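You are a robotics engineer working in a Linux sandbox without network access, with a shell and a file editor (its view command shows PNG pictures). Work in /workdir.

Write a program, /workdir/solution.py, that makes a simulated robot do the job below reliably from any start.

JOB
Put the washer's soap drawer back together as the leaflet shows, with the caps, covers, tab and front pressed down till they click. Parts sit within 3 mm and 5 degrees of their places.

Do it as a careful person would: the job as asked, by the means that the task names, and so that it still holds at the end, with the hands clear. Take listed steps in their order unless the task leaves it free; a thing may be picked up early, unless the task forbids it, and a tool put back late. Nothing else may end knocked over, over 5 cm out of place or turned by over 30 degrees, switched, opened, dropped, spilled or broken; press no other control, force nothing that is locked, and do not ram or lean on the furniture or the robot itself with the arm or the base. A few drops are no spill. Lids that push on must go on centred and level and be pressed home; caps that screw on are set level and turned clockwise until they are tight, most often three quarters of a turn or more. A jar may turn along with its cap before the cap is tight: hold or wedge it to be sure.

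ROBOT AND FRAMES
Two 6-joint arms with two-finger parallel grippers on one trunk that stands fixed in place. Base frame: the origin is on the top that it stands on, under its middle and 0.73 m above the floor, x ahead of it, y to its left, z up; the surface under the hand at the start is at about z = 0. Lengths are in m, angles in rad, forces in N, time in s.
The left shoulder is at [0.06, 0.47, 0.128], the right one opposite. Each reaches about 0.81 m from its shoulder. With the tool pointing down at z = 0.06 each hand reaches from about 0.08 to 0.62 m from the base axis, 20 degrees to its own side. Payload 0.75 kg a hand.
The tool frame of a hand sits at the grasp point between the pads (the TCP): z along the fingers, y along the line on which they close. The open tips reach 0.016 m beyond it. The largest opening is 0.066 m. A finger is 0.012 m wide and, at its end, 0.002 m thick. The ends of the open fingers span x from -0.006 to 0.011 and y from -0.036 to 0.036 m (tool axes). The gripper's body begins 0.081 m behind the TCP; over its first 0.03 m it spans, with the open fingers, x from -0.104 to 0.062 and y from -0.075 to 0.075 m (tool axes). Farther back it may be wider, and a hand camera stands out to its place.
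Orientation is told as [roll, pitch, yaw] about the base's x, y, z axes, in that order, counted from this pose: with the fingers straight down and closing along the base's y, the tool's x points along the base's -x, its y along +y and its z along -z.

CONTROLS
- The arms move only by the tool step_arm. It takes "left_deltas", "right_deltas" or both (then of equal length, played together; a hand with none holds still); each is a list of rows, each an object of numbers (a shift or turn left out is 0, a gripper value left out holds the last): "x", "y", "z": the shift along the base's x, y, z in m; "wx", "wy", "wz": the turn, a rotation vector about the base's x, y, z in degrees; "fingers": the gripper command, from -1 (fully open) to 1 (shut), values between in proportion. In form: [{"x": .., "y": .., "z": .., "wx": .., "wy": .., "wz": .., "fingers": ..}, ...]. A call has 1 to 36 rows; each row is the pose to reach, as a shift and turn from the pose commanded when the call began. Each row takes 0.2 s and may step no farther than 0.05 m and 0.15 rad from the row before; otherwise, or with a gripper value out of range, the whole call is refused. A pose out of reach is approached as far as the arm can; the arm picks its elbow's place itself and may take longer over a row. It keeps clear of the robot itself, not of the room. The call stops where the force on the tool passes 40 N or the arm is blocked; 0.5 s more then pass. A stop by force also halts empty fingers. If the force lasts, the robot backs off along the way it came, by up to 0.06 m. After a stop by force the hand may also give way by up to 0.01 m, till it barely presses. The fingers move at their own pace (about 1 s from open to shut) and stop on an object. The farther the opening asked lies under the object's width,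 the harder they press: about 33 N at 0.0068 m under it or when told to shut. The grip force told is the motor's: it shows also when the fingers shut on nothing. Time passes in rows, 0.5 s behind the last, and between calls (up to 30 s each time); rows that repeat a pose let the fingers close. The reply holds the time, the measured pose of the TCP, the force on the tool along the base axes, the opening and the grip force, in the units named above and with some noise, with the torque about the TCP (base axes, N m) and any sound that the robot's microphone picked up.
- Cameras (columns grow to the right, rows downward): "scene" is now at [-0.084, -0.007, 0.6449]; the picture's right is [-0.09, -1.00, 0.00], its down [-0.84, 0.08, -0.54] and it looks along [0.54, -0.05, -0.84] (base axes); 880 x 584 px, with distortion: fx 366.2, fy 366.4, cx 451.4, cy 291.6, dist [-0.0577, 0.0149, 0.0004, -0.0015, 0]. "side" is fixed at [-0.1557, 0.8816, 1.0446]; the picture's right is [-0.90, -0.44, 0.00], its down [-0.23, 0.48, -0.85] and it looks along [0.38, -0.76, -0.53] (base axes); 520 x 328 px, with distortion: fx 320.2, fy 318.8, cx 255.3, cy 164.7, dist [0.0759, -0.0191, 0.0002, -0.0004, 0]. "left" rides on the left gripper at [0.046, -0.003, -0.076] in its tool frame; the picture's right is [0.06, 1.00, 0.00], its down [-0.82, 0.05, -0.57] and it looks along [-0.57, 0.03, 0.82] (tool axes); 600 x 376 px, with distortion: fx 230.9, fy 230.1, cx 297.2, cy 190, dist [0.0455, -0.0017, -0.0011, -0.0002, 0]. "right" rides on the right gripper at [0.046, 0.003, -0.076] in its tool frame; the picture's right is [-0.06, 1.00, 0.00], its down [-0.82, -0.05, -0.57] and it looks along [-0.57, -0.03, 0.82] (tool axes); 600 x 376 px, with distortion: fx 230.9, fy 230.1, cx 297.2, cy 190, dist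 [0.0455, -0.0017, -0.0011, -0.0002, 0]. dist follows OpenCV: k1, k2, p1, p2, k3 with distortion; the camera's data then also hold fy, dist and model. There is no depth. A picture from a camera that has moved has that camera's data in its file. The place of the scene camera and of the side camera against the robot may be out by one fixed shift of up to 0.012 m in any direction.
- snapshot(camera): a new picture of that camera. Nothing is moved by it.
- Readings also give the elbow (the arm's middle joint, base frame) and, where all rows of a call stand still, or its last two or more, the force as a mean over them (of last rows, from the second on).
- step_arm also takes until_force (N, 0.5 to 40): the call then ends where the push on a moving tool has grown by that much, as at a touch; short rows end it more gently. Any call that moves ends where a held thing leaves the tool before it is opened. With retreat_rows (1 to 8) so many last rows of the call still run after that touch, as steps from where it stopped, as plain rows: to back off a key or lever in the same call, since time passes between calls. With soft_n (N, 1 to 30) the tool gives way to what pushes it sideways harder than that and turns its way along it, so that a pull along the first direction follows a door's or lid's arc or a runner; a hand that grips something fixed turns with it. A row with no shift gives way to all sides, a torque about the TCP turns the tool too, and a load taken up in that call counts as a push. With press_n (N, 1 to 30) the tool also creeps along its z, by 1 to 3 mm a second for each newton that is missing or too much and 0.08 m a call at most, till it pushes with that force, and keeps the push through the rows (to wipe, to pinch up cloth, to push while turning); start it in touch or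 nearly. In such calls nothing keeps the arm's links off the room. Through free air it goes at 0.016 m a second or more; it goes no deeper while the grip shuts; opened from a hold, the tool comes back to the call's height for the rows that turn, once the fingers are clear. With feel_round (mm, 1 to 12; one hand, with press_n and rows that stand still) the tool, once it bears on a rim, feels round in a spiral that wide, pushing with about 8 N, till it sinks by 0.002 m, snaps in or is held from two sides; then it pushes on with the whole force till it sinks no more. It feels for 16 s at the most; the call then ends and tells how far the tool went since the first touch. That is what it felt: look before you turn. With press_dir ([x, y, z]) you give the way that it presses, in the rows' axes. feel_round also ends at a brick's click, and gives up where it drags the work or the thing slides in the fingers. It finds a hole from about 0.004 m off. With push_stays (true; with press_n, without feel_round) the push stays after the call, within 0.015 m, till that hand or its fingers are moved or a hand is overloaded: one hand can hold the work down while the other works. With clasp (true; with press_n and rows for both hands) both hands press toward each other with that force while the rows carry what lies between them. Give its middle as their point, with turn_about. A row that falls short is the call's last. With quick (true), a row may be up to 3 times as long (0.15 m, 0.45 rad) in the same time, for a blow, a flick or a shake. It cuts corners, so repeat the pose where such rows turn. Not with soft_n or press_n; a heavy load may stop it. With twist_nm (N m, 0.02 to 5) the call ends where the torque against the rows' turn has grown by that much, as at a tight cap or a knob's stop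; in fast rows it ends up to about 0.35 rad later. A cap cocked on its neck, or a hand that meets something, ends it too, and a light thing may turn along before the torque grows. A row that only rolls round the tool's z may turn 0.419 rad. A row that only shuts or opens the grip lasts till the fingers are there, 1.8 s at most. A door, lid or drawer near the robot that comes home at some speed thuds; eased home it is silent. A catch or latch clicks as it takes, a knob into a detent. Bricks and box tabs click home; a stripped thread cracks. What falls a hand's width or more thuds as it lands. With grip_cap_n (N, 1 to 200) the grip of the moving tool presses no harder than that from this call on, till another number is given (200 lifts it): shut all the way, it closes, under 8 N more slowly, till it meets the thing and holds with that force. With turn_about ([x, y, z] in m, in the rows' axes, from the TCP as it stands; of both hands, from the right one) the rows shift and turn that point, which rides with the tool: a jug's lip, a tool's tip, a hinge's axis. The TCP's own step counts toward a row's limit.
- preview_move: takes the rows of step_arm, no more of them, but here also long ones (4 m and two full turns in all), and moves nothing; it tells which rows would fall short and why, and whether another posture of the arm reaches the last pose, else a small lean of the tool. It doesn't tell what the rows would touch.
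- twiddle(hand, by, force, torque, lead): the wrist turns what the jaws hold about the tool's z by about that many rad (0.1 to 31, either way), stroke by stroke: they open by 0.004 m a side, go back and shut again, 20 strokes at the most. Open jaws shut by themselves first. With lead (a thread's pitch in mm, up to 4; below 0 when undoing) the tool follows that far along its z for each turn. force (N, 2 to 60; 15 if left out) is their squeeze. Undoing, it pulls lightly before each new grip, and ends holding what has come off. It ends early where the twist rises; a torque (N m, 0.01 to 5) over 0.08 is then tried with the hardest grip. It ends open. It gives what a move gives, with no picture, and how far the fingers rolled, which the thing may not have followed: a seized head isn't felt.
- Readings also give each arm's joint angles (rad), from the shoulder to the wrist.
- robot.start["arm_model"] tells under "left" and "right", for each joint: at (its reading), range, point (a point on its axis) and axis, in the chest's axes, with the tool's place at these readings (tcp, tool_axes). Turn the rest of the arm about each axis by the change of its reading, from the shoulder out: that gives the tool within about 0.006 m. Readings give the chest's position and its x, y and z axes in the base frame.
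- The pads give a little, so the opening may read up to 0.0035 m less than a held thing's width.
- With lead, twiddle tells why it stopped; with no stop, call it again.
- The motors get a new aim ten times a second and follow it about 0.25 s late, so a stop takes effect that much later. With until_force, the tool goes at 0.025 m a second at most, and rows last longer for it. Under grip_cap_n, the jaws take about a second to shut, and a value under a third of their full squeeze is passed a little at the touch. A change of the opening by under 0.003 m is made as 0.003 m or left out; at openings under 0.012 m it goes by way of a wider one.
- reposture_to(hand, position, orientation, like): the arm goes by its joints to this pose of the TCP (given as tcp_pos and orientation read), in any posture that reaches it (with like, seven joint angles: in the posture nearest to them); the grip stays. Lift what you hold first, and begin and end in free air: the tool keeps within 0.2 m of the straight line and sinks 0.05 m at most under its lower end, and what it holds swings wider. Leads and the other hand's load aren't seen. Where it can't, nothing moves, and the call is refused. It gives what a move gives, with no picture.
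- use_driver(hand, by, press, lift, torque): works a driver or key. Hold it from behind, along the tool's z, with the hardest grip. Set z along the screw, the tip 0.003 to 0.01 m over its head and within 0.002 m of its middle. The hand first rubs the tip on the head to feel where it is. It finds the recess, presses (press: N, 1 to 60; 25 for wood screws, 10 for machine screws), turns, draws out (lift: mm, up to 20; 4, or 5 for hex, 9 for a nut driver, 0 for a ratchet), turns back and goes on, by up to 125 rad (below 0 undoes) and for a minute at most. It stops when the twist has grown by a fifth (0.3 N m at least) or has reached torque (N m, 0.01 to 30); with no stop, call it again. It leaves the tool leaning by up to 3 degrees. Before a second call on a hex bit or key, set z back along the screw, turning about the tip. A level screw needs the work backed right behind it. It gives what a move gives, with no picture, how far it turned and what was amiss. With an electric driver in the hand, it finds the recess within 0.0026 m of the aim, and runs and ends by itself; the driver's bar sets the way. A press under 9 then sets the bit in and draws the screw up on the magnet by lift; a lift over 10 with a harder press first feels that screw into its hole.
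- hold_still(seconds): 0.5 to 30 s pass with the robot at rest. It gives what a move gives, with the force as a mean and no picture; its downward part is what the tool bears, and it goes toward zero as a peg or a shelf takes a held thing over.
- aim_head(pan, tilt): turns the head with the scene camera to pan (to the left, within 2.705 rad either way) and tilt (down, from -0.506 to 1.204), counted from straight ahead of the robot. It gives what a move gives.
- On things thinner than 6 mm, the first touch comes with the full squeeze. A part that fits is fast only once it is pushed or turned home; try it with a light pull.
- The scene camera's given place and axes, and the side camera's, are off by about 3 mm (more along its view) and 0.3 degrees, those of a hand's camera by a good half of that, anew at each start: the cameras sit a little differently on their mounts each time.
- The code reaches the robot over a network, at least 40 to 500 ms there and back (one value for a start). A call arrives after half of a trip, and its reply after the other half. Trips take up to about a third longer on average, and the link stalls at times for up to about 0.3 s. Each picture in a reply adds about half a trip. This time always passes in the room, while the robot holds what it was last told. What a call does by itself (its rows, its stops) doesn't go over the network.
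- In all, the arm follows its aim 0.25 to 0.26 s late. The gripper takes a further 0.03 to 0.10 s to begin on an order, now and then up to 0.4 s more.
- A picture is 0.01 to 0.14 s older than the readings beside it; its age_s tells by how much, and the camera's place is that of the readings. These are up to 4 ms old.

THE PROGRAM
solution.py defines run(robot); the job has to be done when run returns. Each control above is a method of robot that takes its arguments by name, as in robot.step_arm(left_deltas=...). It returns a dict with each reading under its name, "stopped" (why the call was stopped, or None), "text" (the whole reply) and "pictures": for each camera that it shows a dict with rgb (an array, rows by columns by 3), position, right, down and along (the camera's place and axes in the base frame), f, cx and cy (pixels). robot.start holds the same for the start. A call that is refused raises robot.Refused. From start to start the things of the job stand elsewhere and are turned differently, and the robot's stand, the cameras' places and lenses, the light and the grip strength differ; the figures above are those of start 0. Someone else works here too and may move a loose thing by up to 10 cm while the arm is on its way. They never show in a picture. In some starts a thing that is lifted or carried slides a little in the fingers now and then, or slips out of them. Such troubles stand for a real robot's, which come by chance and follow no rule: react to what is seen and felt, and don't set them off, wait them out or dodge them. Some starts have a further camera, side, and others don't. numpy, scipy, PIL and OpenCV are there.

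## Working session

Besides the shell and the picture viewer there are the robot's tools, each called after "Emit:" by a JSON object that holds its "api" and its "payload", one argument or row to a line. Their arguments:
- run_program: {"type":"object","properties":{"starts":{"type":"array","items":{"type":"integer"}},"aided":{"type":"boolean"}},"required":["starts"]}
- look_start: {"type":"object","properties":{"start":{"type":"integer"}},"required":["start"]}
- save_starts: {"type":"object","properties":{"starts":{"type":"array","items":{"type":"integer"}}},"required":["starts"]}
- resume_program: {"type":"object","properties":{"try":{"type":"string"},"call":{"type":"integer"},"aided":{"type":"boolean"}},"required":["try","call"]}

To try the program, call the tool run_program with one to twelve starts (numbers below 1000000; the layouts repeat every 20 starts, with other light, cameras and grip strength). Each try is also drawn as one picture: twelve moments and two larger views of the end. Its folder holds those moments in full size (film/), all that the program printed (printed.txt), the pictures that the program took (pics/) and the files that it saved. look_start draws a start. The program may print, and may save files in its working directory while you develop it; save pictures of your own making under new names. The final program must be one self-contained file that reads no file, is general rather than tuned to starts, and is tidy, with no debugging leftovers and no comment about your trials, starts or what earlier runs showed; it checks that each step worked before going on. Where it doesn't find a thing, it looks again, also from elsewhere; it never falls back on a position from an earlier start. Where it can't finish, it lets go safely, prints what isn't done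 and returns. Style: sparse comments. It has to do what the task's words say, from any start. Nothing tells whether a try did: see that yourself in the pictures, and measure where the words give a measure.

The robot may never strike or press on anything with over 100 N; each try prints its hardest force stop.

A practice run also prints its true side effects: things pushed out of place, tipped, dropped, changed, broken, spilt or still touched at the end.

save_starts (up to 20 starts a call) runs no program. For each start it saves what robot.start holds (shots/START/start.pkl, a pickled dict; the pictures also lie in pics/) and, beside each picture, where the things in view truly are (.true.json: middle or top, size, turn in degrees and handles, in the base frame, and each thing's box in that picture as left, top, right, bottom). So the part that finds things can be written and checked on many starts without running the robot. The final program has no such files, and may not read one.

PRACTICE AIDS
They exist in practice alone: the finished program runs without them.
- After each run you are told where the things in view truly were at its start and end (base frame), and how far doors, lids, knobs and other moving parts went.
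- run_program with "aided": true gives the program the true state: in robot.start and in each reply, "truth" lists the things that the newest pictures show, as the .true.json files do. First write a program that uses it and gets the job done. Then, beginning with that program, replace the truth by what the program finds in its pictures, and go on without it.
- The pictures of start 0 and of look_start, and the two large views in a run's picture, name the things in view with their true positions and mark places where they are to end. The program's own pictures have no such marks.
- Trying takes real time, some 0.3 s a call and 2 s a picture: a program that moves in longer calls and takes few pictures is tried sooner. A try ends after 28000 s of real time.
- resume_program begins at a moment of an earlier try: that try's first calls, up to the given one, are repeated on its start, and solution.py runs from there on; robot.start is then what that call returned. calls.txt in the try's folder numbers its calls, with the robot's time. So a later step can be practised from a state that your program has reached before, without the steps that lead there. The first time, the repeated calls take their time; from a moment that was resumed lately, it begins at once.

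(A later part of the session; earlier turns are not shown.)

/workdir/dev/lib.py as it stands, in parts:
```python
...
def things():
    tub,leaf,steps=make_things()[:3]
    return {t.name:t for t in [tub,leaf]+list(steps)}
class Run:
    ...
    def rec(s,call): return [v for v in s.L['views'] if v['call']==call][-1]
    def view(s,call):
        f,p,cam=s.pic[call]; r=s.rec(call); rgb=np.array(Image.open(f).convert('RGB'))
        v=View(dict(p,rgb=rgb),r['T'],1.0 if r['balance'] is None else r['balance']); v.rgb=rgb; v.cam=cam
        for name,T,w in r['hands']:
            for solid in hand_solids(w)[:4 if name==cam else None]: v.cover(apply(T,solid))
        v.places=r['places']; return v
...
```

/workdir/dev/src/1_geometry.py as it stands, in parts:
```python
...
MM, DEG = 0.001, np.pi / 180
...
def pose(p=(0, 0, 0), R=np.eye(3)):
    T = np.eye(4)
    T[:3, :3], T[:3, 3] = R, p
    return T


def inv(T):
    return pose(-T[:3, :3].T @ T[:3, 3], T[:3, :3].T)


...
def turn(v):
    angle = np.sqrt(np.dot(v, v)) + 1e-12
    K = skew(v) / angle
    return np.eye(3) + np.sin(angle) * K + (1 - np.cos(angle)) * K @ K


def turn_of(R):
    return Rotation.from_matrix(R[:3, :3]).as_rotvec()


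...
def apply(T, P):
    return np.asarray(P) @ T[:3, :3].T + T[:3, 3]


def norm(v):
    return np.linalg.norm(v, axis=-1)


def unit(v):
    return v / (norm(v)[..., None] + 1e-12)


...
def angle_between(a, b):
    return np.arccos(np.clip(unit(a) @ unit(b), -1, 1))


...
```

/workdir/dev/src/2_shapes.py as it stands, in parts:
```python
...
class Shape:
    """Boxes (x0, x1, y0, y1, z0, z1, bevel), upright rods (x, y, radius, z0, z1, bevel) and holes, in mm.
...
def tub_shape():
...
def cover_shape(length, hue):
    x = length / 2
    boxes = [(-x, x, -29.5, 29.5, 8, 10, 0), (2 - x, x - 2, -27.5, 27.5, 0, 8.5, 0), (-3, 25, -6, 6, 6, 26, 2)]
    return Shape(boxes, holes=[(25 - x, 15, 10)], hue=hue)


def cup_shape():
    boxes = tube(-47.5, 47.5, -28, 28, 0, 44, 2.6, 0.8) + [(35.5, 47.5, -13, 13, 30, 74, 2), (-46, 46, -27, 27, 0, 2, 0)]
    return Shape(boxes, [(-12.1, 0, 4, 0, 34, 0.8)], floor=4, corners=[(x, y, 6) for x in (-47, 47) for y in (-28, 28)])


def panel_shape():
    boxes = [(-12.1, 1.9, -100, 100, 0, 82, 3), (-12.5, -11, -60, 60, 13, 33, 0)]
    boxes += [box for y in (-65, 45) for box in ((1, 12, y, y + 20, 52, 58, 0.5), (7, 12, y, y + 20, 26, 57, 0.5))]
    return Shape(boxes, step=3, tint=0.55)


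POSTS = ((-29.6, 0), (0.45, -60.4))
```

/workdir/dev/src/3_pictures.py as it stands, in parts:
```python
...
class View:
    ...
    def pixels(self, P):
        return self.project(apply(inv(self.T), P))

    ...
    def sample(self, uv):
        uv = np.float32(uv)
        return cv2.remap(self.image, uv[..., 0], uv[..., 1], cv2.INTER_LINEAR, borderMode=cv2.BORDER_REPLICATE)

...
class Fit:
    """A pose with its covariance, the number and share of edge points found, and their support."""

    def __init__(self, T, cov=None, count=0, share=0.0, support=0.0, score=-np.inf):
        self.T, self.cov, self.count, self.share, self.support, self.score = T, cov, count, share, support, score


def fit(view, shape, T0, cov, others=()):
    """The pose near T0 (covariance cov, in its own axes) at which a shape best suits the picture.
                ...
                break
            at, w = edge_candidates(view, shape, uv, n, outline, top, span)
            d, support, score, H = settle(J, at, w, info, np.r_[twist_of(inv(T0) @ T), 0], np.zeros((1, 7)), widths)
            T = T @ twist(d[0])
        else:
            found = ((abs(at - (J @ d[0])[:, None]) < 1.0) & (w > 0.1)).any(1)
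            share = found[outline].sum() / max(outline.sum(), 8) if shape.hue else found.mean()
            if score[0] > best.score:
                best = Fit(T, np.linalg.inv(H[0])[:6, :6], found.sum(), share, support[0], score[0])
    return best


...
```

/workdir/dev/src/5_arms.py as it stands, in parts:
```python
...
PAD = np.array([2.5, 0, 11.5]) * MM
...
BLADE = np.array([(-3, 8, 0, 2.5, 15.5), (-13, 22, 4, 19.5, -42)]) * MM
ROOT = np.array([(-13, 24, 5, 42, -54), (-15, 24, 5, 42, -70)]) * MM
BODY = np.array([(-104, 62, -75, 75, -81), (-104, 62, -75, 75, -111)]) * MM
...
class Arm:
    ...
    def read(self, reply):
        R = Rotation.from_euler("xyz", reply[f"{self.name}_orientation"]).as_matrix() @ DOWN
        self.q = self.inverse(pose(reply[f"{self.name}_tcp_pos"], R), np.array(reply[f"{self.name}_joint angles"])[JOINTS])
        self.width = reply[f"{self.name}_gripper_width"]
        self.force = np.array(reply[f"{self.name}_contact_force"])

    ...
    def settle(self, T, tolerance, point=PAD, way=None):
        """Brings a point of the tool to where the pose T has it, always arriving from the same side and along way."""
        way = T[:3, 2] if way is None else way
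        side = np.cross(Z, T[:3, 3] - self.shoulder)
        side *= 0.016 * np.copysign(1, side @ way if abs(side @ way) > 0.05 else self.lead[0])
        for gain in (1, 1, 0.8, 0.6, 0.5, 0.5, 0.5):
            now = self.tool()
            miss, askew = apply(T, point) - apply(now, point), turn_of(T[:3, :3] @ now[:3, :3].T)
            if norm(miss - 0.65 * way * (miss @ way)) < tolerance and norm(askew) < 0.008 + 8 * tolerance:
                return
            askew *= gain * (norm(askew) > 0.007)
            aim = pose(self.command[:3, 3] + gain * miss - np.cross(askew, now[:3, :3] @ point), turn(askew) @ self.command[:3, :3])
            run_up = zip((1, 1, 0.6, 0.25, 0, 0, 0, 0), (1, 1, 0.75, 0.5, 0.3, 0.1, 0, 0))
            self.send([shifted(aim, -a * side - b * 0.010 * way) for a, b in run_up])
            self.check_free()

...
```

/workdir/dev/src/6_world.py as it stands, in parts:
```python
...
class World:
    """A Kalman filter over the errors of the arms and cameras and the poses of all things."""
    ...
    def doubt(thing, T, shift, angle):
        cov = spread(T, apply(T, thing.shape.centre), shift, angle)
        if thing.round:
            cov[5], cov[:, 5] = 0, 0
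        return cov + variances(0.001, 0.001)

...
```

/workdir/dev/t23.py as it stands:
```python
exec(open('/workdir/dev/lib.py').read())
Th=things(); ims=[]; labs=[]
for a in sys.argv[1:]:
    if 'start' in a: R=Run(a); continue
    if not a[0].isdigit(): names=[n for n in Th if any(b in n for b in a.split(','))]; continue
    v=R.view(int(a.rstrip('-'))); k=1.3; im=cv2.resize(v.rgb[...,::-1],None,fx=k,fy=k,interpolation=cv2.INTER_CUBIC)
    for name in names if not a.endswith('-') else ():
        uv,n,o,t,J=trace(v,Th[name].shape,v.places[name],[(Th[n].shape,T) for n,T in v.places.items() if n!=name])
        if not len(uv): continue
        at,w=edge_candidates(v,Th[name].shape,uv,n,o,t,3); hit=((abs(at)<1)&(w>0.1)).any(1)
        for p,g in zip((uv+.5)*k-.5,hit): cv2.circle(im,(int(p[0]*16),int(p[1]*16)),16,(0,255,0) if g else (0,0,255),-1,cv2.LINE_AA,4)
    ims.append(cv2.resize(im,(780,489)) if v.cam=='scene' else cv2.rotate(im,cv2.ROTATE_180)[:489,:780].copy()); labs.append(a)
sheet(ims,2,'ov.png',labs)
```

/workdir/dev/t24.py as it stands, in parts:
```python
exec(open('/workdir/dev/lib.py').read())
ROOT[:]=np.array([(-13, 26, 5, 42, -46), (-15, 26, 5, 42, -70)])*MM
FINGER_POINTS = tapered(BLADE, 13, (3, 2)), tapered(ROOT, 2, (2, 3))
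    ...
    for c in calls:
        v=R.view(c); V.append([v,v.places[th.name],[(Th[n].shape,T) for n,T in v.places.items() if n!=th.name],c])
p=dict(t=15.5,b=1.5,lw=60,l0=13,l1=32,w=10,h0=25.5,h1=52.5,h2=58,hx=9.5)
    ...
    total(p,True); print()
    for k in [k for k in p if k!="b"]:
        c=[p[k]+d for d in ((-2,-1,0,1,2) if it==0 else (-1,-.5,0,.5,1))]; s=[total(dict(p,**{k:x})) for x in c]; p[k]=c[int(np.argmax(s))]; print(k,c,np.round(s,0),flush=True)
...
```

View /workdir/v/ov.png

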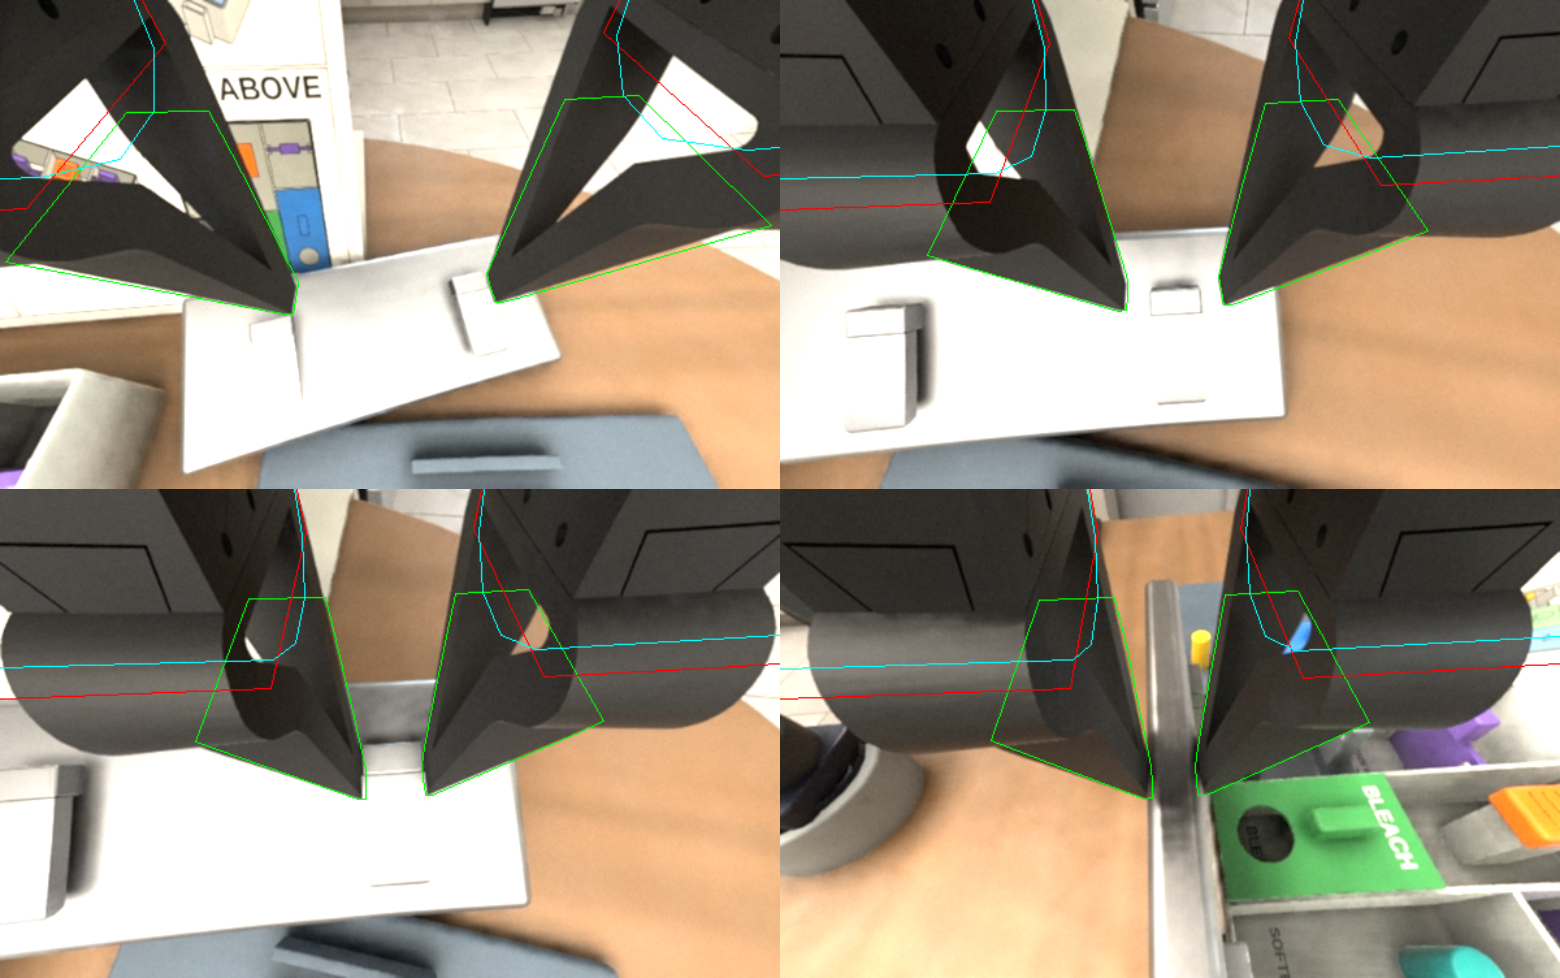

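```bash
cd /workdir; cat > dev/t26.py <<'E'
exec(open('/workdir/dev/lib.py').read())
Th=things()
for run in sys.argv[1:]:
    R=Run(run); out={}
    for r in R.L['views']:
        th=Th[r['thing']]
        if not th.grips or not r['ok'] or r['cam']=='scene': continue
        for name,T,w in r['hands']:
            H=inv(T)@r['places'][th.name]
            for p,ax,wd,c in th.grips:
                if abs(w-wd+.0005)<.002 and norm(apply(H,p)-PAD)<.008:
                    a=H[:3,:3]@ax
                    if th.round: a=unit(Y-H[:3,2]*(H[:3,2]@Y))
                    a=a*np.sign(a[1])
                    if a[1]>.9: out[th.name,name]=f'{th.name[:12]:12} {name[0]} y {apply(H,p)[1]*1000:5.1f} rx {a[2]/DEG:5.1f} rz {-a[0]/DEG:5.1f}'
    v=list(out.values()); print(run)
    for i in range(0,len(v),4): print('  ',' | '.join(v[i:i+4]))
E
python3 dev/t26.py 013_start2 013_start4 013_start7 013_start8
```

```text
013_start2
   bleach cap   l y   0.6 rx  -0.5 rz  -0.0 | bleach cap   r y  -0.7 rx  -0.0 rz  -0.0 | softener cap l y   0.8 rx   0.1 rz  -0.0 | softener cov l y   0.5 rx  -0.0 rz   0.0
   softener cov r y  -0.3 rx  -0.1 rz   0.0 | bleach cover l y   0.1 rx  -0.1 rz   0.0 | bleach cover r y  -0.3 rx   0.2 rz   0.1 | right gate   r y  -0.8 rx   0.6 rz  -0.1
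   left gate    r y  -0.8 rx   0.9 rz   0.1 | liquid cup   r y  -1.2 rx  -1.6 rz   0.1 | release tab  r y  -0.5 rx   0.8 rz   0.0 | short cap    l y   0.5 rx   0.3 rz  -0.0
   front panel  r y  -0.5 rx  -1.0 rz  -0.3
013_start4
   bleach cap   l y   0.0 rx  -0.0 rz  -0.0 | bleach cap   r y  -0.7 rx   0.2 rz   0.0 | softener cap l y  -0.2 rx  -0.3 rz   0.3 | softener cap r y  -0.6 rx   0.0 rz   0.0
   bleach cover l y   0.1 rx   0.2 rz  -0.3 | bleach cover r y  -0.5 rx   0.3 rz   0.1 | right gate   r y  -0.5 rx  -0.2 rz  -0.0 | left gate    r y  -0.4 rx   0.5 rz  -0.8
   liquid cup   r y  -1.6 rx  -2.1 rz   0.3 | release tab  r y  -0.7 rx  -0.1 rz   0.2 | short cap    l y   0.1 rx  -0.0 rz   0.0 | front panel  r y  -1.0 rx  -2.7 rz   0.1
013_start7
   bleach cap   l y  -0.0 rx   0.0 rz  -0.0 | bleach cap   r y  -0.3 rx   0.3 rz   0.0 | softener cap l y   0.1 rx  -0.6 rz   0.0 | bleach cover l y  -0.1 rx  -0.3 rz   0.1
   bleach cover r y   0.4 rx  -0.3 rz   0.2 | right gate   r y   0.1 rx   0.0 rz   0.1 | left gate    r y  -0.1 rx   0.4 rz   0.5 | liquid cup   r y  -0.8 rx  -1.2 rz   0.2
   release tab  r y  -0.1 rx  -0.2 rz  -0.2 | short cap    l y   0.1 rx   0.0 rz  -0.0 | front panel  r y   1.1 rx  -4.5 rz   2.8
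013_start8
   bleach cap   l y  -0.1 rx   0.1 rz  -0.0 | softener cap l y  -0.1 rx  -0.1 rz   0.0 | softener cap r y   0.5 rx   0.4 rz  -0.0 | bleach cover l y  -0.3 rx  -0.2 rz  -0.0
   bleach cover r y   0.3 rx  -0.0 rz  -0.1 | right gate   r y   0.4 rx   0.5 rz   0.7 | left gate    r y   0.2 rx   0.5 rz   0.4 | liquid cup   r y  -0.2 rx  -1.0 rz   0.7
   release tab  r y   0.1 rx   0.1 rz   0.1 | front panel  r y  -0.5 rx  -2.0 rz   0.2
```

```bash
cd /workdir; for r in 013_start8 013_start2; do echo == $r; awk '/INSERT liquid/{n++} n==1' runs/$r/debug.txt | grep -v "track scene" | head -26 | cut -c1-165; done; echo; for r in 013_start7; do awk '/INSERT bleach cap/{n++} n==1' runs/$r/debug.txt | grep -v "track" | head -24 | cut -c1-185; done
```

```text
== 013_start8
[340 642s] INSERT liquid cup
[341 646s]     move right 16 miss [-2.8  2.  -6.9] 0.7deg F [2.3 3.7 0.5] w 25.1 seat [-2.   1.6 58.8] [-0.1 -0.6  0.3]
[342 652s]     move left 23 miss [-3.2 -0.3  1.9] 1.7deg F [-1.3  1.5  0.4] w 65.3 tcp [292.7 113.7 151.4]
[343 652s]   track left tub ok 456/0.72/123 448/0.72/120  [378.2 -67.2  29.2] err [-0.8  0.8  0.2]
[343 652s]   track left liquid cup ok 178/0.98/45 179/0.98/45  seat [-2.   2.3 58.9] [ 1.4 -0.6  0.5] err [-1.1  0.8  0. ]
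[344 652s]   track right tub ok 263/0.72/72 265/0.72/72  [378.3 -67.   29.2] err [-0.7  1.   0.2]
[344 652s]   track right liquid cup ok 105/0.99/23 105/0.97/24  seat [-2.1  1.9 58.7] [ 1.3 -0.8  0.4] err [-1.2  0.6 -0.2]
[346 657s]     settle right 2 miss [ 0.7 -0.1  0.5] 0.1deg F [-0.1 -0.6 -0.2] w 25.1 seat [ 0.7 -0.1 61.5] [-0.1 -0.   0. ]
[347 657s]   track left tub ok 474/0.74/128 480/0.75/129  [378.2 -67.   29.2] err [-0.8  1.   0.2]
[347 657s]   track left liquid cup ok 163/0.89/45 164/0.89/48  seat [ 0.7 -0.1 61.6] [-0.1  0.1 -0. ] err [-0.9  0.5  0.7]
[348 657s]   track right tub ok 265/0.72/71 267/0.72/72  [378.4 -67.   29.2] err [-0.6  1.   0.2]
[348 657s]   track right liquid cup ok 106/1.00/23 106/0.98/24  seat [ 0.7  0.1 61.6] [-0.1  0.1 -0.1] err [-0.8  0.7  0.7]
[354 671s]     settle right 6 miss [ 0.  -0.4  0.4] 0.5deg F [0.9 2.1 0.1] w 25.1 seat [ 0.  -0.4 57.4] [-0.2  0.4 -0.1]
[355 672s]     slide right [-0. -0. -5.] F [0.8 0.3 0.8] w 25.1 seat [ 0.2 -0.3 52.5] [-0.1  0.3 -0.1]
[356 674s]     slide right [ -0.  -0. -10.] F [0.5 1.8 0.8] w 25.1 seat [-0.6 -0.9 41.3] [-0.3  0.5 -0.1]
[357 675s]     slide right [ -0.  -0. -10.] F [0.5 0.9 0.8] w 25.1 seat [-0.1 -0.1 33.9] [0.  0.3 0. ]
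[358 676s]     slide right [ -0.  -0. -10.] F [0.7 0.5 1.7] w 25.1 seat [-0.1  0.1 26.2] [ 0.2  0.2 -0. ]
[359 678s]     slide right [ -0.  -0. -10.] F [-0.2  0.4  0.2] w 25.1 seat [-0.7 -0.6 15.4] [0.2 0.2 0. ]
[360 679s]     slide right [ -0.  -0. -10.] F [0.8 0.9 0.7] w 25.1 seat [-0.8 -1.   5.4] [0.1 0.1 0. ]
[361 681s]     slide right [-0. -0. -5.] F [-0.3  0.4  5. ] w 25.1 seat [-0.4 -0.4  0.9] [0.2 0.2 0.1]
[362 682s]     slide right [-0. -0. -5.] F [-1.  -1.2  9. ] w 25.1 seat [0.2 0.3 0.7] [ 0.3 -0.  -0. ]
[363 683s]     slide right [0.  0.  4.7] F [ 0.  -1.   4.7] w 25.1 tcp [365.4  -6.2  77.7]
[364 684s]     fingers right 37 -> 37.0
[365 686s]     slide right [-12.6   0.7  43.2] F [-0.8 -0.4 -1.5] w 37.0 tcp [352.2  -9.1  99.9]
[365 686s] CONFIRM liquid cup
[366 686s]   track left tub ok 660/0.77/173 661/0.78/173  [378.4 -67.   29.2] err [-0.6  1.   0.2]
== 013_start2
[379 832s] INSERT liquid cup
[380 837s]     move right 16 miss [-0.3  0.8 -5.6] 0.7deg F [1.8 1.9 0.5] w 24.8 seat [ 0.3  0.2 60.7] [-0.1 -0.4  0.6]
[381 843s]     move left 25 miss [-1.9 -2.5 -1.8] 1.9deg F [-2.8  1.5  0.1] w 65.5 tcp [329.5 113.8 146.3]
[382 843s]   track left tub ok 433/0.81/112 435/0.81/113  [380.9 -70.2  28.3] err [ 4.9 -1.2 -0.7]
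[382 843s]   track left liquid cup ok 148/0.82/43 163/0.90/45  seat [ 0.6  1.2 60.3] [ 1.4 -0.9  0.8] err [ 4.8 -0.9 -0.3]
[383 843s]   track right tub ok 219/0.76/60 217/0.75/60  [380.8 -70.3  28.3] err [ 4.8 -1.3 -0.7]
[383 843s]   track right liquid cup ok 112/0.94/28 115/0.96/28  seat [ 0.6  1.  59.9] [ 1.2 -0.9  0.7] err [ 4.7 -1.1 -0.7]
[386 852s]     settle right 3 miss [ 0.5 -0.9  1.2] 0.3deg F [ 0.2 -1.5  1. ] w 24.8 seat [ 0.5 -0.9 62.2] [-0.3  0.   0. ]
[387 852s]   track left tub ok 452/0.82/117 456/0.83/117  [380.8 -70.3  28.3] err [ 4.8 -1.3 -0.7]
[387 852s]   track left liquid cup ok 156/0.86/45 181/0.99/54 JUMP seat [ 0.2  9.3 55.9] [15.8  0.1  0.6] err [ 3.9 -1.1 -8.1]
[388 852s]   track right tub ok 219/0.73/60 223/0.75/60  [380.7 -70.3  28.3] err [ 4.7 -1.3 -0.7]
[388 852s]   track right liquid cup ok 44/0.36/13 116/0.97/29 JUMP seat [ 0.8 -1.3 61.7] [-0.9 -0.4 -0.1] err [ 4. -1. -1.]
[395 870s]     settle right 7 miss [-0.6 -0.2  1.1] 0.2deg F [1.  2.5 0.1] w 24.8 seat [-0.6 -0.2 58.1] [-0.2  0.   0.1]
[396 872s]     slide right [-0. -0. -5.] F [1.4 2.3 0.2] w 24.8 seat [-0.1  1.2 56. ] [ 0.1 -0.1  0. ]
[397 874s]     slide right [ -0.  -0. -10.] F [0.8 2.  8.2] w 24.8 seat [ 0.6  1.7 53.9] [ 0.7 -0.7  0. ]
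[397 874s] TROUBLE the liquid cup did not go in
[398 875s]     slide right [ 0.   0.  28.7] F [-3.6 -4.6 -1.4] w 24.8 seat [ 0.   0.9 78.8] [ 0.3 -0.5 -0.4]
[399 875s]   track right liquid cup ok 115/0.96/28 115/0.96/28  seat [ 0.3  0.4 78.8] [ 0.1 -0.3 -0.4] err [ 4.6 -1.  -0.9]
[399 875s] PLAN liquid cup right seat held cost 15 pick yaw -1 lean 16; goal yaw -1 lean 15 cpu 92

[48 128s] INSERT bleach cap
[49 132s]     move right 12 miss [ 0.5 -1.5 -1.4] 0.5deg F [0.5 1.3 2.9] w 18.2 seat [ 0.2 -1.6 62.5] [-0.1  0.4 -0.3]
[50 137s]     move left 17 miss [-7.8 -2.8 -1.3] 2.1deg F [-0.1  1.9  0. ] w 66.0 tcp [230.1  -6.6 130.9]
[55 145s]     settle right 3 miss [ 0.  -0.5 -1.4] 0.3deg F [0.9 2.2 1.1] w 18.2 seat [ 0.  -0.5 40.6] [-0.   0.2  0.2]
[64 162s]     settle right 7 miss [ 0.5 -0.1  0.4] 0.1deg F [1.  0.6 1.3] w 18.2 seat [ 0.5 -0.1 38.4] [-0.1  0.1  0.1]
[65 164s]     slide right [-0. -0. -5.] F [-0.2  0.7  1. ] w 18.2 seat [ 1.   0.6 36.1] [ 0.2 -0.1  0.1]
[66 165s]     slide right [ -0.  -0. -10.] F [-0.3  0.2  1.1] w 18.2 seat [ 0.8 -0.  25.9] [ 0.2 -0.1  0.2]
[67 167s]     slide right [ -0.  -0. -10.] F [ 0.   0.2 -0.1] w 18.2 seat [ 1.2  0.2 15.2] [ 0.2 -0.2  0.3]
[68 168s]     slide right [ -0.  -0. -10.] F [0.  0.7 1.1] w 18.2 seat [ 1.1 -0.1  6.9] [ 0.2 -0.2  0.5]
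[69 170s]     slide right [-0. -0. -5.] F [0.1 0.4 2.1] w 18.2 seat [1.2 0.1 1.9] [ 0.2 -0.1  0.5]
[70 171s]     slide right [-0. -0. -5.] F [-2.4 -1.2 11.6] w 18.2 seat [1.4 0.7 1.4] [ 0.5 -0.1  0.5]
[78 182s]     press right 8 [array([-2.8, -1.4, 29.1]), array([-3.7, -1.9, 35.2])] F [-0.4 -2.4  6.4] w 18.2 seat [1.4 0.7 1.2] [ 0.6 -0.5  0.9]
[79 183s]     slide right [0.  0.  2.9] F [-1.8 -0.6  5.5] w 18.2 tcp [347.4 -66.8  46.8]
[80 185s]     fingers right 30 -> 29.8
[81 186s]     slide right [ 0.4 -0.2 45. ] F [-0.6 -0.6 -1.7] w 30.2 tcp [344.6 -71.6  72.5]
[81 186s] CONFIRM bleach cap
[81 186s] PRESS bleach cap
[82 188s]     move right 4 miss [-0.5 -0.1 -4.7] 0.6deg F [ 3.5  3.8 -0.6] w 0.0 tcp [346.8 -66.1  78.9]
[86 198s]     settle right 4 miss [-0.   0.7  1.1] 0.3deg F [0.2 0.9 1.5] w 0.0 tcp [347.2 -65.3  69.8]
[87 199s]     slide right [-0. -0. -5.] F [-0.8  0.2  5.7] w 0.0 tcp [347.  -65.2  65.7]
[88 200s]     slide right [-0. -0. -5.] F [-0.5 -1.5 12.2] w 0.0 tcp [347.1 -65.1  65.5]
[90 203s]   ROBOT ['heard: snap']
[91 204s]     press right 3 [array([-2.2, -2.7, 11.6]), array([-0.8, -0.6, 18.6])] F [-0.2 -0.7 12.2] w 0.0 tcp [347.3 -65.5  64.5]
[92 206s]     slide right [ 0.  0. 40.] F [ 0.7 -0.6 -1.1] w 0.0 tcp [343.7 -69.6  82.1]
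```

```bash
cd /workdir; sed -n '/^\[366 /,/^\[372 /p' runs/013_start8/debug.txt | cut -c1-170; python3 dev/t23.py 013_start8 cup 366 367
```

```text
[366 686s]   track left tub ok 660/0.77/173 661/0.78/173  [378.4 -67.   29.2] err [-0.6  1.   0.2]
[366 686s]   track left liquid cup FAIL 51/0.50/12 51/0.50/12  seat [0. 0. 0.] [0. 0. 0.] err [-0.5  0.4  0.1]
[367 686s]   track right tub ok 377/0.78/100 379/0.79/100  [378.5 -67.   29.2] err [-0.5  1.   0.2]
[367 686s]   track right liquid cup FAIL 104/0.65/25 104/0.65/25  seat [0. 0. 0.] [0. 0. 0.] err [-0.5  0.5  0.1]
[367 686s] TROUBLE the liquid cup does not sit right
[368 688s]     fingers right 43 -> 42.9
[369 690s]     slide right [-13.1   2.6  48.2] F [ 0.9 -0.4 -1.8] w 42.9 tcp [339.7  -4.4 149.6]
[369 690s] INSPECT liquid cup
[370 691s]     move right 4 miss [ 0.1  0.  -4.6] 0.7deg F [1.1 0.  1.2] w 66.0 tcp [319.3  -9.3 110.9]
[371 691s]   track right tub ok 815/0.80/218 816/0.80/219  [378.5 -67.   29.2] err [-0.5  1.   0.2]
[371 691s]   track right liquid cup ok 101/0.77/25 86/0.83/22  at [408.1  28.9  33.1] up -0.01 yaw 177 err [82.1 35.9 -7.9]
[371 691s] PLAN liquid cup right seat  cost 56 pick yaw -90 lean 35; goal yaw 90 lean 56 cpu 205
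[372 713s]     move right 23 miss [ 0.8 -1.  -6.9] 1.8deg F [ 3.1  2.  -1.5] w 66.0 tcp [371.3 -37.4  81.8]
```

View /workdir/v/ov.png

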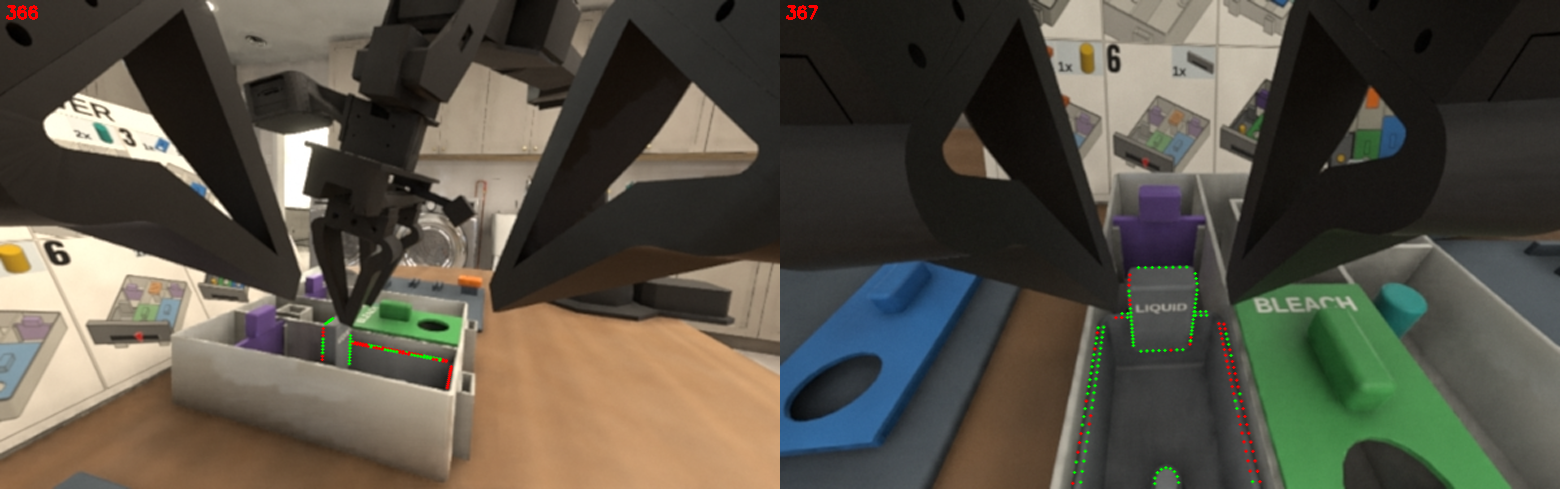

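```bash
cd /workdir; sed -i 's/^p=dict.*/p=dict(t=16,b=2,lw=60,l0=11,l1=34,w=10,h0=17,h1=52.5,h2=58,hx=8.5)/; s/for k in \[k for k in p if k!="b"\]:/for k in ("h0","hx","h2"):/; s/(-13, 26, 5, 42, -46), (-15, 26, 5, 42, -70)/(-14, 25, 4, 28, -45), (-15, 25, 5, 42, -70)/; s/if n!=th.name\],c\]/if n not in (th.name,"liquid cup")],c]/' dev/t24.py; timeout 560 python3 dev/t24.py | tail -8
```

```text
h0 [15, 16, 17, 18, 19] [609. 607. 603. 602. 603.]
hx [6.5, 7.5, 8.5, 9.5, 10.5] [605. 609. 609. 616. 619.]
h2 [56, 57, 58, 59, 60] [608. 616. 619. 610. 604.]
523 193 0.8; 525 193 0.74; 529 136 0.68; 535 102 0.72; 537 105 0.7; 553 92 0.78; 556 184 0.76; 557 88 0.71; 561 228 0.92; 562 76 0.58; 566 219 0.89; 567 100 0.86; 468 78 0.65; 469 78 0.76; 475 209 0.82; 481 218 0.83; 
h0 [14, 14.5, 15, 15.5, 16] [641. 635. 632. 632. 632.]
hx [9.5, 10.0, 10.5, 11.0, 11.5] [629. 634. 641. 645. 651.]
h2 [57, 57.5, 58, 58.5, 59] [642. 649. 651. 648. 645.]
523 206 0.84; 525 202 0.77; 529 153 0.76; 535 104 0.72; 537 117 0.76; 553 105 0.78; 556 180 0.74; 557 90 0.74; 561 228 0.92; 562 94 0.68; 566 220 0.89; 567 113 0.87; 468 83 0.62; 469 79 0.8; 475 220 0.85; 481 220 0.83; 
```

View /workdir/v/ov.png

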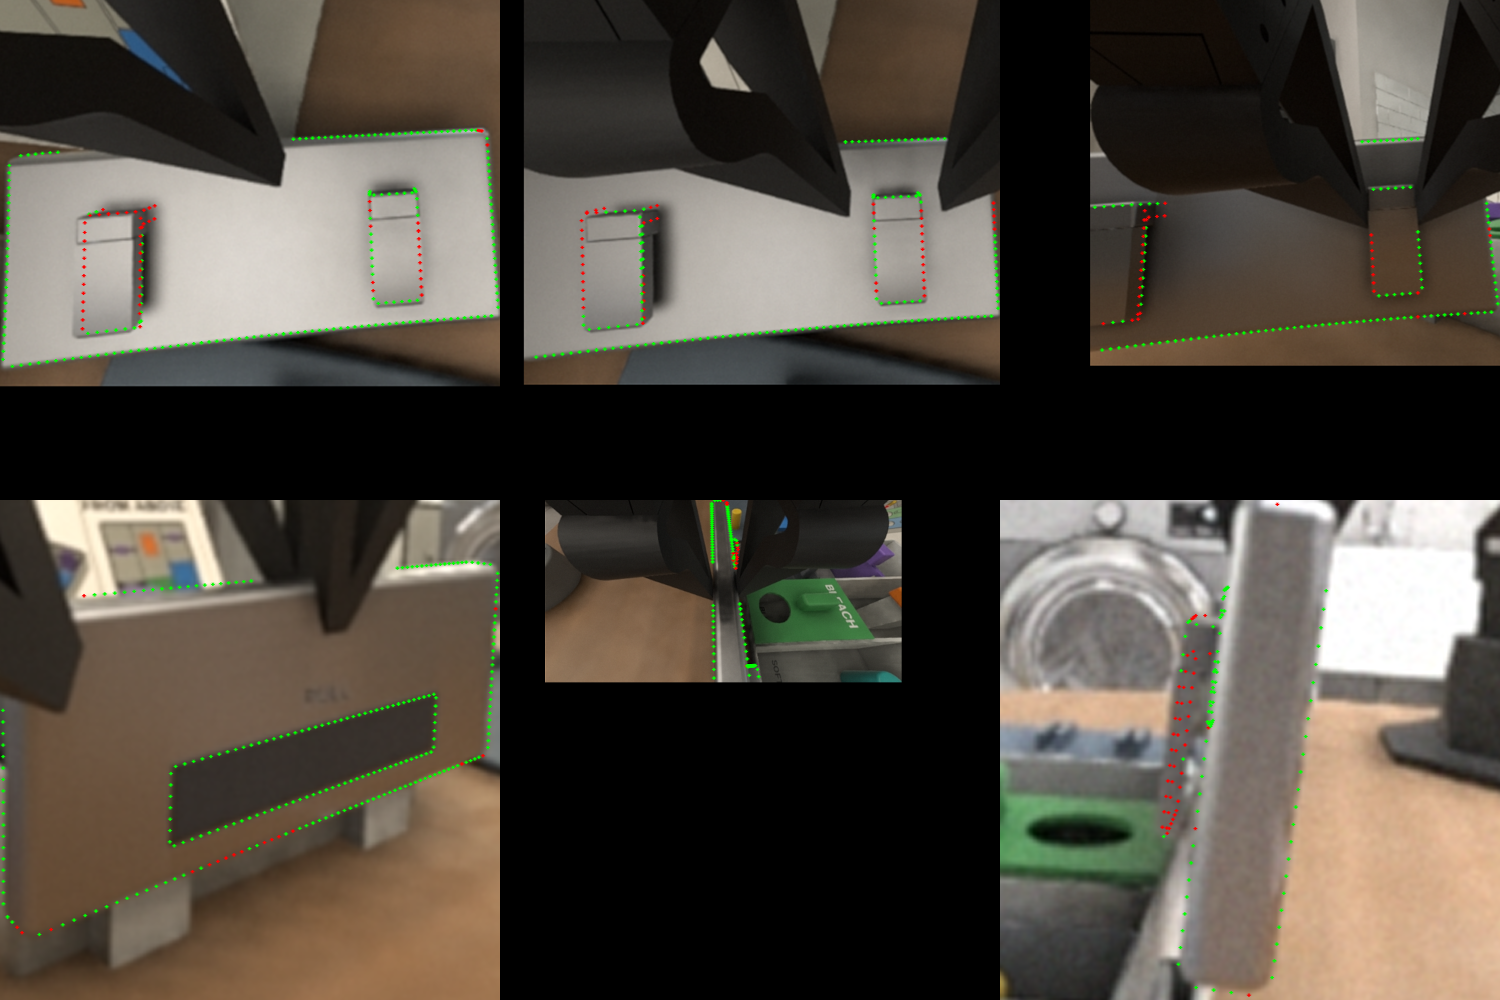

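```bash
cd /workdir; cat > dev/t27.py <<'E'
exec(open('/workdir/dev/lib.py').read())
R=Run('013_start8'); ims=[]
def rect(v,T,o,u,w,nu,nw,k=8):
    g=np.mgrid[0:nw*k,0:nu*k].transpose(1,2,0)/k
    P=(np.array(o)+g[...,1:]*np.array(u)+g[...,:1]*np.array(w))*MM
    im=np.uint8(np.clip(v.sample(v.pixels(apply(T,P)))[...,::-1]*1.3,0,255)).copy()
    for i in range(0,nu+1,2): im[:(12 if i%10==0 else 5),min(i*k,nu*k-1)]=(0,0,255); im[-(12 if i%10==0 else 5):,min(i*k,nu*k-1)]=(0,0,255)
    return im
for c in (553,557,567):
    v=R.view(c); T=[T for n,T,w in R.rec(c)['hands'] if n==v.cam][0]
    print(c,(inv(T)@v.places['front panel']@pose((-.005,0,.082)))[:3,3]*1000)
    ims.append(rect(v,T,(-30,-20,2.5),Y,X,40,90))
# lying panel: planes z=14,16 and 25 seen from two places
out=[np.hstack(ims)]
cv2.imwrite('/workdir/v/ov.png',out[0])
Th=things(); th=Th['front panel']
V=[R.view(c) for c in (521,523,525,529)]; T0=V[-1].places[th.name]
def mk(t,hx,h0):
    return Shape([(-12.1,-12.1+t,-100,100,0,82,2)],step=3,tint=.55), Shape([(hx-1,hx,y-10,y+10,h0,58,0.3) for y in (-55,55)],step=2,tint=.55)
tr=[t for t in R.calls[528][2]['truth'] if 'panel' in t['name']][0]; print(tr, T0.round(3))
for v in V[1:]:
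    for i in (0,1):
        s=mk(15,12.5,14)[i]; f=fit(v,s,T0,World.doubt(th,T0,3,1)); print(i,f.count,round(f.share,2),(f.T@pose(((2.9,12.5)[i]*MM,0,.041)))[:3,3]*1000)
E
python3 dev/t27.py
```

```text
553 [ 1.95  0.85 -1.19]
557 [ 3.07 -1.65 -0.5 ]
567 [ 1.36 -1.   -2.29]
{'name': 'drawer front panel', 'centre': [0.511, -0.284, 0.029], 'size': [0.2, 0.025, 0.082], 'yaw': 101.0, 'tilt': 75, 'foot_top_z': [0.0, 0.057]} [[-0.24  0.2   0.95  0.47]
 [-0.12 -0.98  0.17 -0.29]
 [ 0.96 -0.08  0.26  0.02]
 [ 0.    0.    0.    1.  ]]
0 144 0.99 [ 514.53 -281.77   29.23]
1 140 0.94 [ 509.86 -282.84   41.84]
0 154 0.99 [ 513.15 -279.72   29.21]
1 134 0.82 [ 510.01 -282.07   41.39]
0 98 0.85 [ 513.48 -280.08   29.99]
1 123 0.75 [ 510.59 -282.57   41.78]
```

View /workdir/v/ov.png

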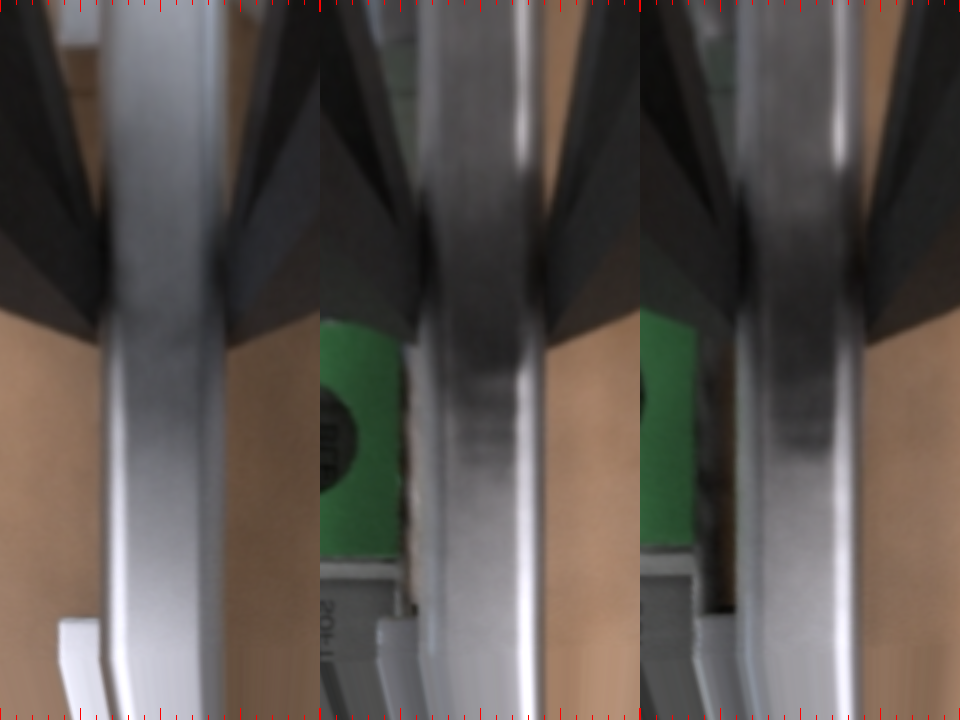

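```bash
cd /workdir; cp -r dev/src dev/src_v3
python3 - <<'E'
import re
def sub(f,a,b,n=1):
    p=f'/workdir/dev/src/{f}'; s=open(p).read(); assert s.count(a)>=1,(f,a); open(p,'w').write(s.replace(a,b) if n==0 else s.replace(a,b,n))
sub('2_shapes.py','''    boxes = [(-12.1, 1.9, -100, 100, 0, 82, 3), (-12.5, -11, -60, 60, 13, 33, 0)]
    boxes += [box for y in (-65, 45) for box in ((1, 12, y, y + 20, 52, 58, 0.5), (7, 12, y, y + 20, 26, 57, 0.5))]
''','''    boxes = [(-12.1, 3.9, -100, 100, 0, 82, 3), (-12.5, -11, -60, 60, 11, 34, 0)]
    boxes += [box for y in (-65, 45) for box in ((3, 12.8, y, y + 20, 52, 58, 0.3), (8.8, 12.8, y, y + 20, 14, 57, 0.3))]
''')
sub('3_pictures.py','''    """A pose with its covariance, the number and share of edge points found, and their support."""

    def __init__(self, T, cov=None, count=0, share=0.0, support=0.0, score=-np.inf):
        self.T, self.cov, self.count, self.share, self.support, self.score = T, cov, count, share, support, score
''','''    """A pose with its covariance, how many edge points should show, the share of them found, and their support."""

    def __init__(self, T, cov=None, count=0, share=0.0, support=0.0, score=-np.inf):
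        self.T, self.cov, self.count, self.share, self.support, self.score = T, cov, count, share, support, score
''')
sub('3_pictures.py','[:6, :6], found.sum(), share','[:6, :6], len(found), share')
sub('5_arms.py','ROOT = np.array([(-13, 24, 5, 42, -54), (-15, 24, 5, 42, -70)])','ROOT = np.array([(-14, 25, 4, 28, -45), (-15, 25, 5, 42, -70)])')
sub('5_arms.py','if abs(side @ way) > 0.05 else','if abs(side @ way) > 0.025 else')
E
cat > dev/src/4_things.py <<'E'
# ---------------------------------------------------------------- things

UPRIGHT = [np.eye(3)]


def tipped(axis, *degrees):
    return [turn(a * DEG * axis) for a in degrees]


class Grip:
    """Where fingers take a thing, the axis on which they close, its width there and their gap from it, in mm."""

    def __init__(self, point, axis, width, cost=0, gap=6):
        self.point, self.axis, self.width, self.cost = np.array(point) * MM, axis, width * MM, cost
        self.opening, self.square = (width + 2 * gap) * MM, max(abs(axis)) > 0.99


class Thing:
    """A shape and, once found, its pose T: in the base frame, or in that of its holder.

    It can be set down in the turns stands, and may also be found in the turns lies; spins counts the turns about its z
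    that look alike. A part has a seat (mm) in its host and begins to enter it at the height travel above that.
    If it clicks, it has a button: the point to be pressed on.
    """

    def __init__(self, name, shape, stands=UPRIGHT, lies=(), spins=1, host=None, seat=(0, 0, 0), travel=0, grips=(),
                 button=None):
        self.name, self.shape, self.stands, self.lies, self.spins, self.host = name, shape, stands, lies, spins, host
        self.seat, self.travel, self.grips = pose(np.array(seat) * MM), travel * MM, grips
        self.button = None if button is None else np.array(button) * MM
        self.round, self.looks = not len(shape.boxes), shape
        self.T = self.holder = self.span = None
        self.last_seen, self.inspected, self.top_known, self.home = np.array([0.35, 0, 0]), False, False, False

    def place(self):
        return self.holder.place() @ self.T if self.holder else self.T

    def goal(self):
        return self.host.place() @ self.seat

    def middle(self):
        return self.last_seen if self.T is None else apply(self.place(), self.shape.centre)

    def lowest(self, T):
        return apply(T, self.shape.points)[:, 2].min()

    def spun(self, T):
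        return [T @ pose(R=turn(2 * np.pi * k / self.spins * Z)) for k in range(self.spins)]

    def spun_like(self, T, goal):
        return min(self.spun(T), key=lambda S: norm(turn_of(inv(S) @ goal)))

    def is_near(self, T, goal, shift, angle):
        """Whether the poses T and goal differ by less than so many mm and degrees, spins aside."""
        askew = angle_between(T[:3, 2], goal[:3, 2]) if self.round else norm(turn_of(inv(self.spun_like(T, goal)) @ goal))
        return norm(apply(T, self.shape.centre) - apply(goal, self.shape.centre)) < shift * MM and askew < angle * DEG

    def is_seated(self, T):
        return self.host is not None and self.host.T is not None and self.is_near(T, self.goal(), 3, 5)


def cap(name, radius, height, hue, host, seat, travel):
    return Thing(name, Shape(rods=[(0, 0, radius, 0, height, 1.5)], hue=hue, step=2), tipped(Y, 0, 90), (), 24,
                 host, seat, travel, [Grip((0, 0, height - 13), Y, 2 * radius)], (0, 0, height))


def cover(name, length, hue, tub, y):
    return Thing(name, cover_shape(length, hue), UPRIGHT, tipped(Y, 20, -20) + tipped(X, 25, -25), 1,
                 tub, (length / 2 - 102, y, 51), 7, [Grip((9, 0, 17), Y, 12)], (4, 0, 26))


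def gate(name, tub, x, y):
    shape = Shape([(-2, 2, -28, 28, 0, 52, 0), (-6, 6, -12, 12, 51, 72, 1.5)], hue=(266, 24, 0.25))
    return Thing(name, shape, tipped(Y, 86), tipped(Y, 0, 35, 65, 105), 2, tub, (x, y, 4), 54,
                 [Grip((0, 0, 61), X, 12), Grip((0, 0, 63), Y, 24, 1)])


def liquid_cup(tub):
    return Thing("liquid cup", cup_shape(), tipped(X, 0, 90, -90), tipped(Y, 90, -90, -160), 1, tub, (-53, 60.4, 4), 54,
                 [Grip((41.5, 0, 62), Y, 26), Grip((41.5, 0, 62), X, 12, 1)])


def release_tab(tub):
    shape = Shape([(-21, 21, -14, 14, 14, 28, 2.5), (-10.5, 10.5, -7.5, 7.5, 0, 15, 0.5)], hue=(24, 14, 0.62), step=2)
    return Thing("release tab", shape, tipped(X, 0, 90), tipped(X, 67, 180) + tipped(Y, 55, 90), 2, tub, (68.3, 0, 41), 14,
                 [Grip((0, 0, 20), Y, 28), Grip((0, 0, 20), X, 42, 1)], (0, 0, 28))


def front_panel(tub):
    """Face up it can only be taken aslant by an edge, with one fingertip slid under it."""
    grips = [Grip((-4.1, 0, 70), X, 16)] + [Grip((9, y, 49), Y, 20, 2) for y in (-55, 55)]
    grips += [Grip((-1.3, y, z), turn(a * DEG * Y) @ X, 14, 6, 3) for z, a in ((6.6, 38), (75.4, -38)) for y in (-20, 20)]
    return Thing("front panel", panel_shape(), tipped(Y, 0, -90, 180), tipped(Y, 90, 30, -30, 62, -62), 1,
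                 tub, (-120.5, 0, 2), 30, grips, (-4.1, 0, 82))


def make_things():
    """The tub, the leaflet, and the parts in the leaflet's order."""
    tub = Thing("tub", tub_shape())
    leaflet = Thing("leaflet", Shape([(0, 3, -210, 210, 0, 306, 0)], step=8, pale=True), tipped(Y, 29))
    cup = liquid_cup(tub)
    teal, yellow, blue, green = (180, 16, 0.25), (50, 14, 0.35), (210, 16, 0.42), (125, 35, 0.25)
    parts = [cap(f"{column} cap", 10, 42, teal, tub, (*post, 6), 35) for column, post in zip(("bleach", "softener"), POSTS)]
    parts += [cover("softener cover", 130, blue, tub, -60.4), cover("bleach cover", 100, green, tub, 0),
              gate("right gate", tub, 81.25, -60.4), gate("left gate", tub, 58.15, 60.4), cup,
              release_tab(tub), cap("short cap", 9, 36, yellow, cup, (-12.1, 0, 6), 28), front_panel(tub)]
    return tub, leaflet, parts


E
python3 - <<'E'
import numpy as np
from scipy.spatial.transform import Rotation as R
for a in (90,-90): print(a,R.from_rotvec([0,np.radians(a),0]).as_matrix().round(1)[2])
print(R.from_rotvec([0,np.radians(38),0]).apply([1,0,0]))
E
```

```text
90 [-1.  0.  0.]
-90 [1. 0. 0.]
[ 0.78801075  0.         -0.61566148]
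```

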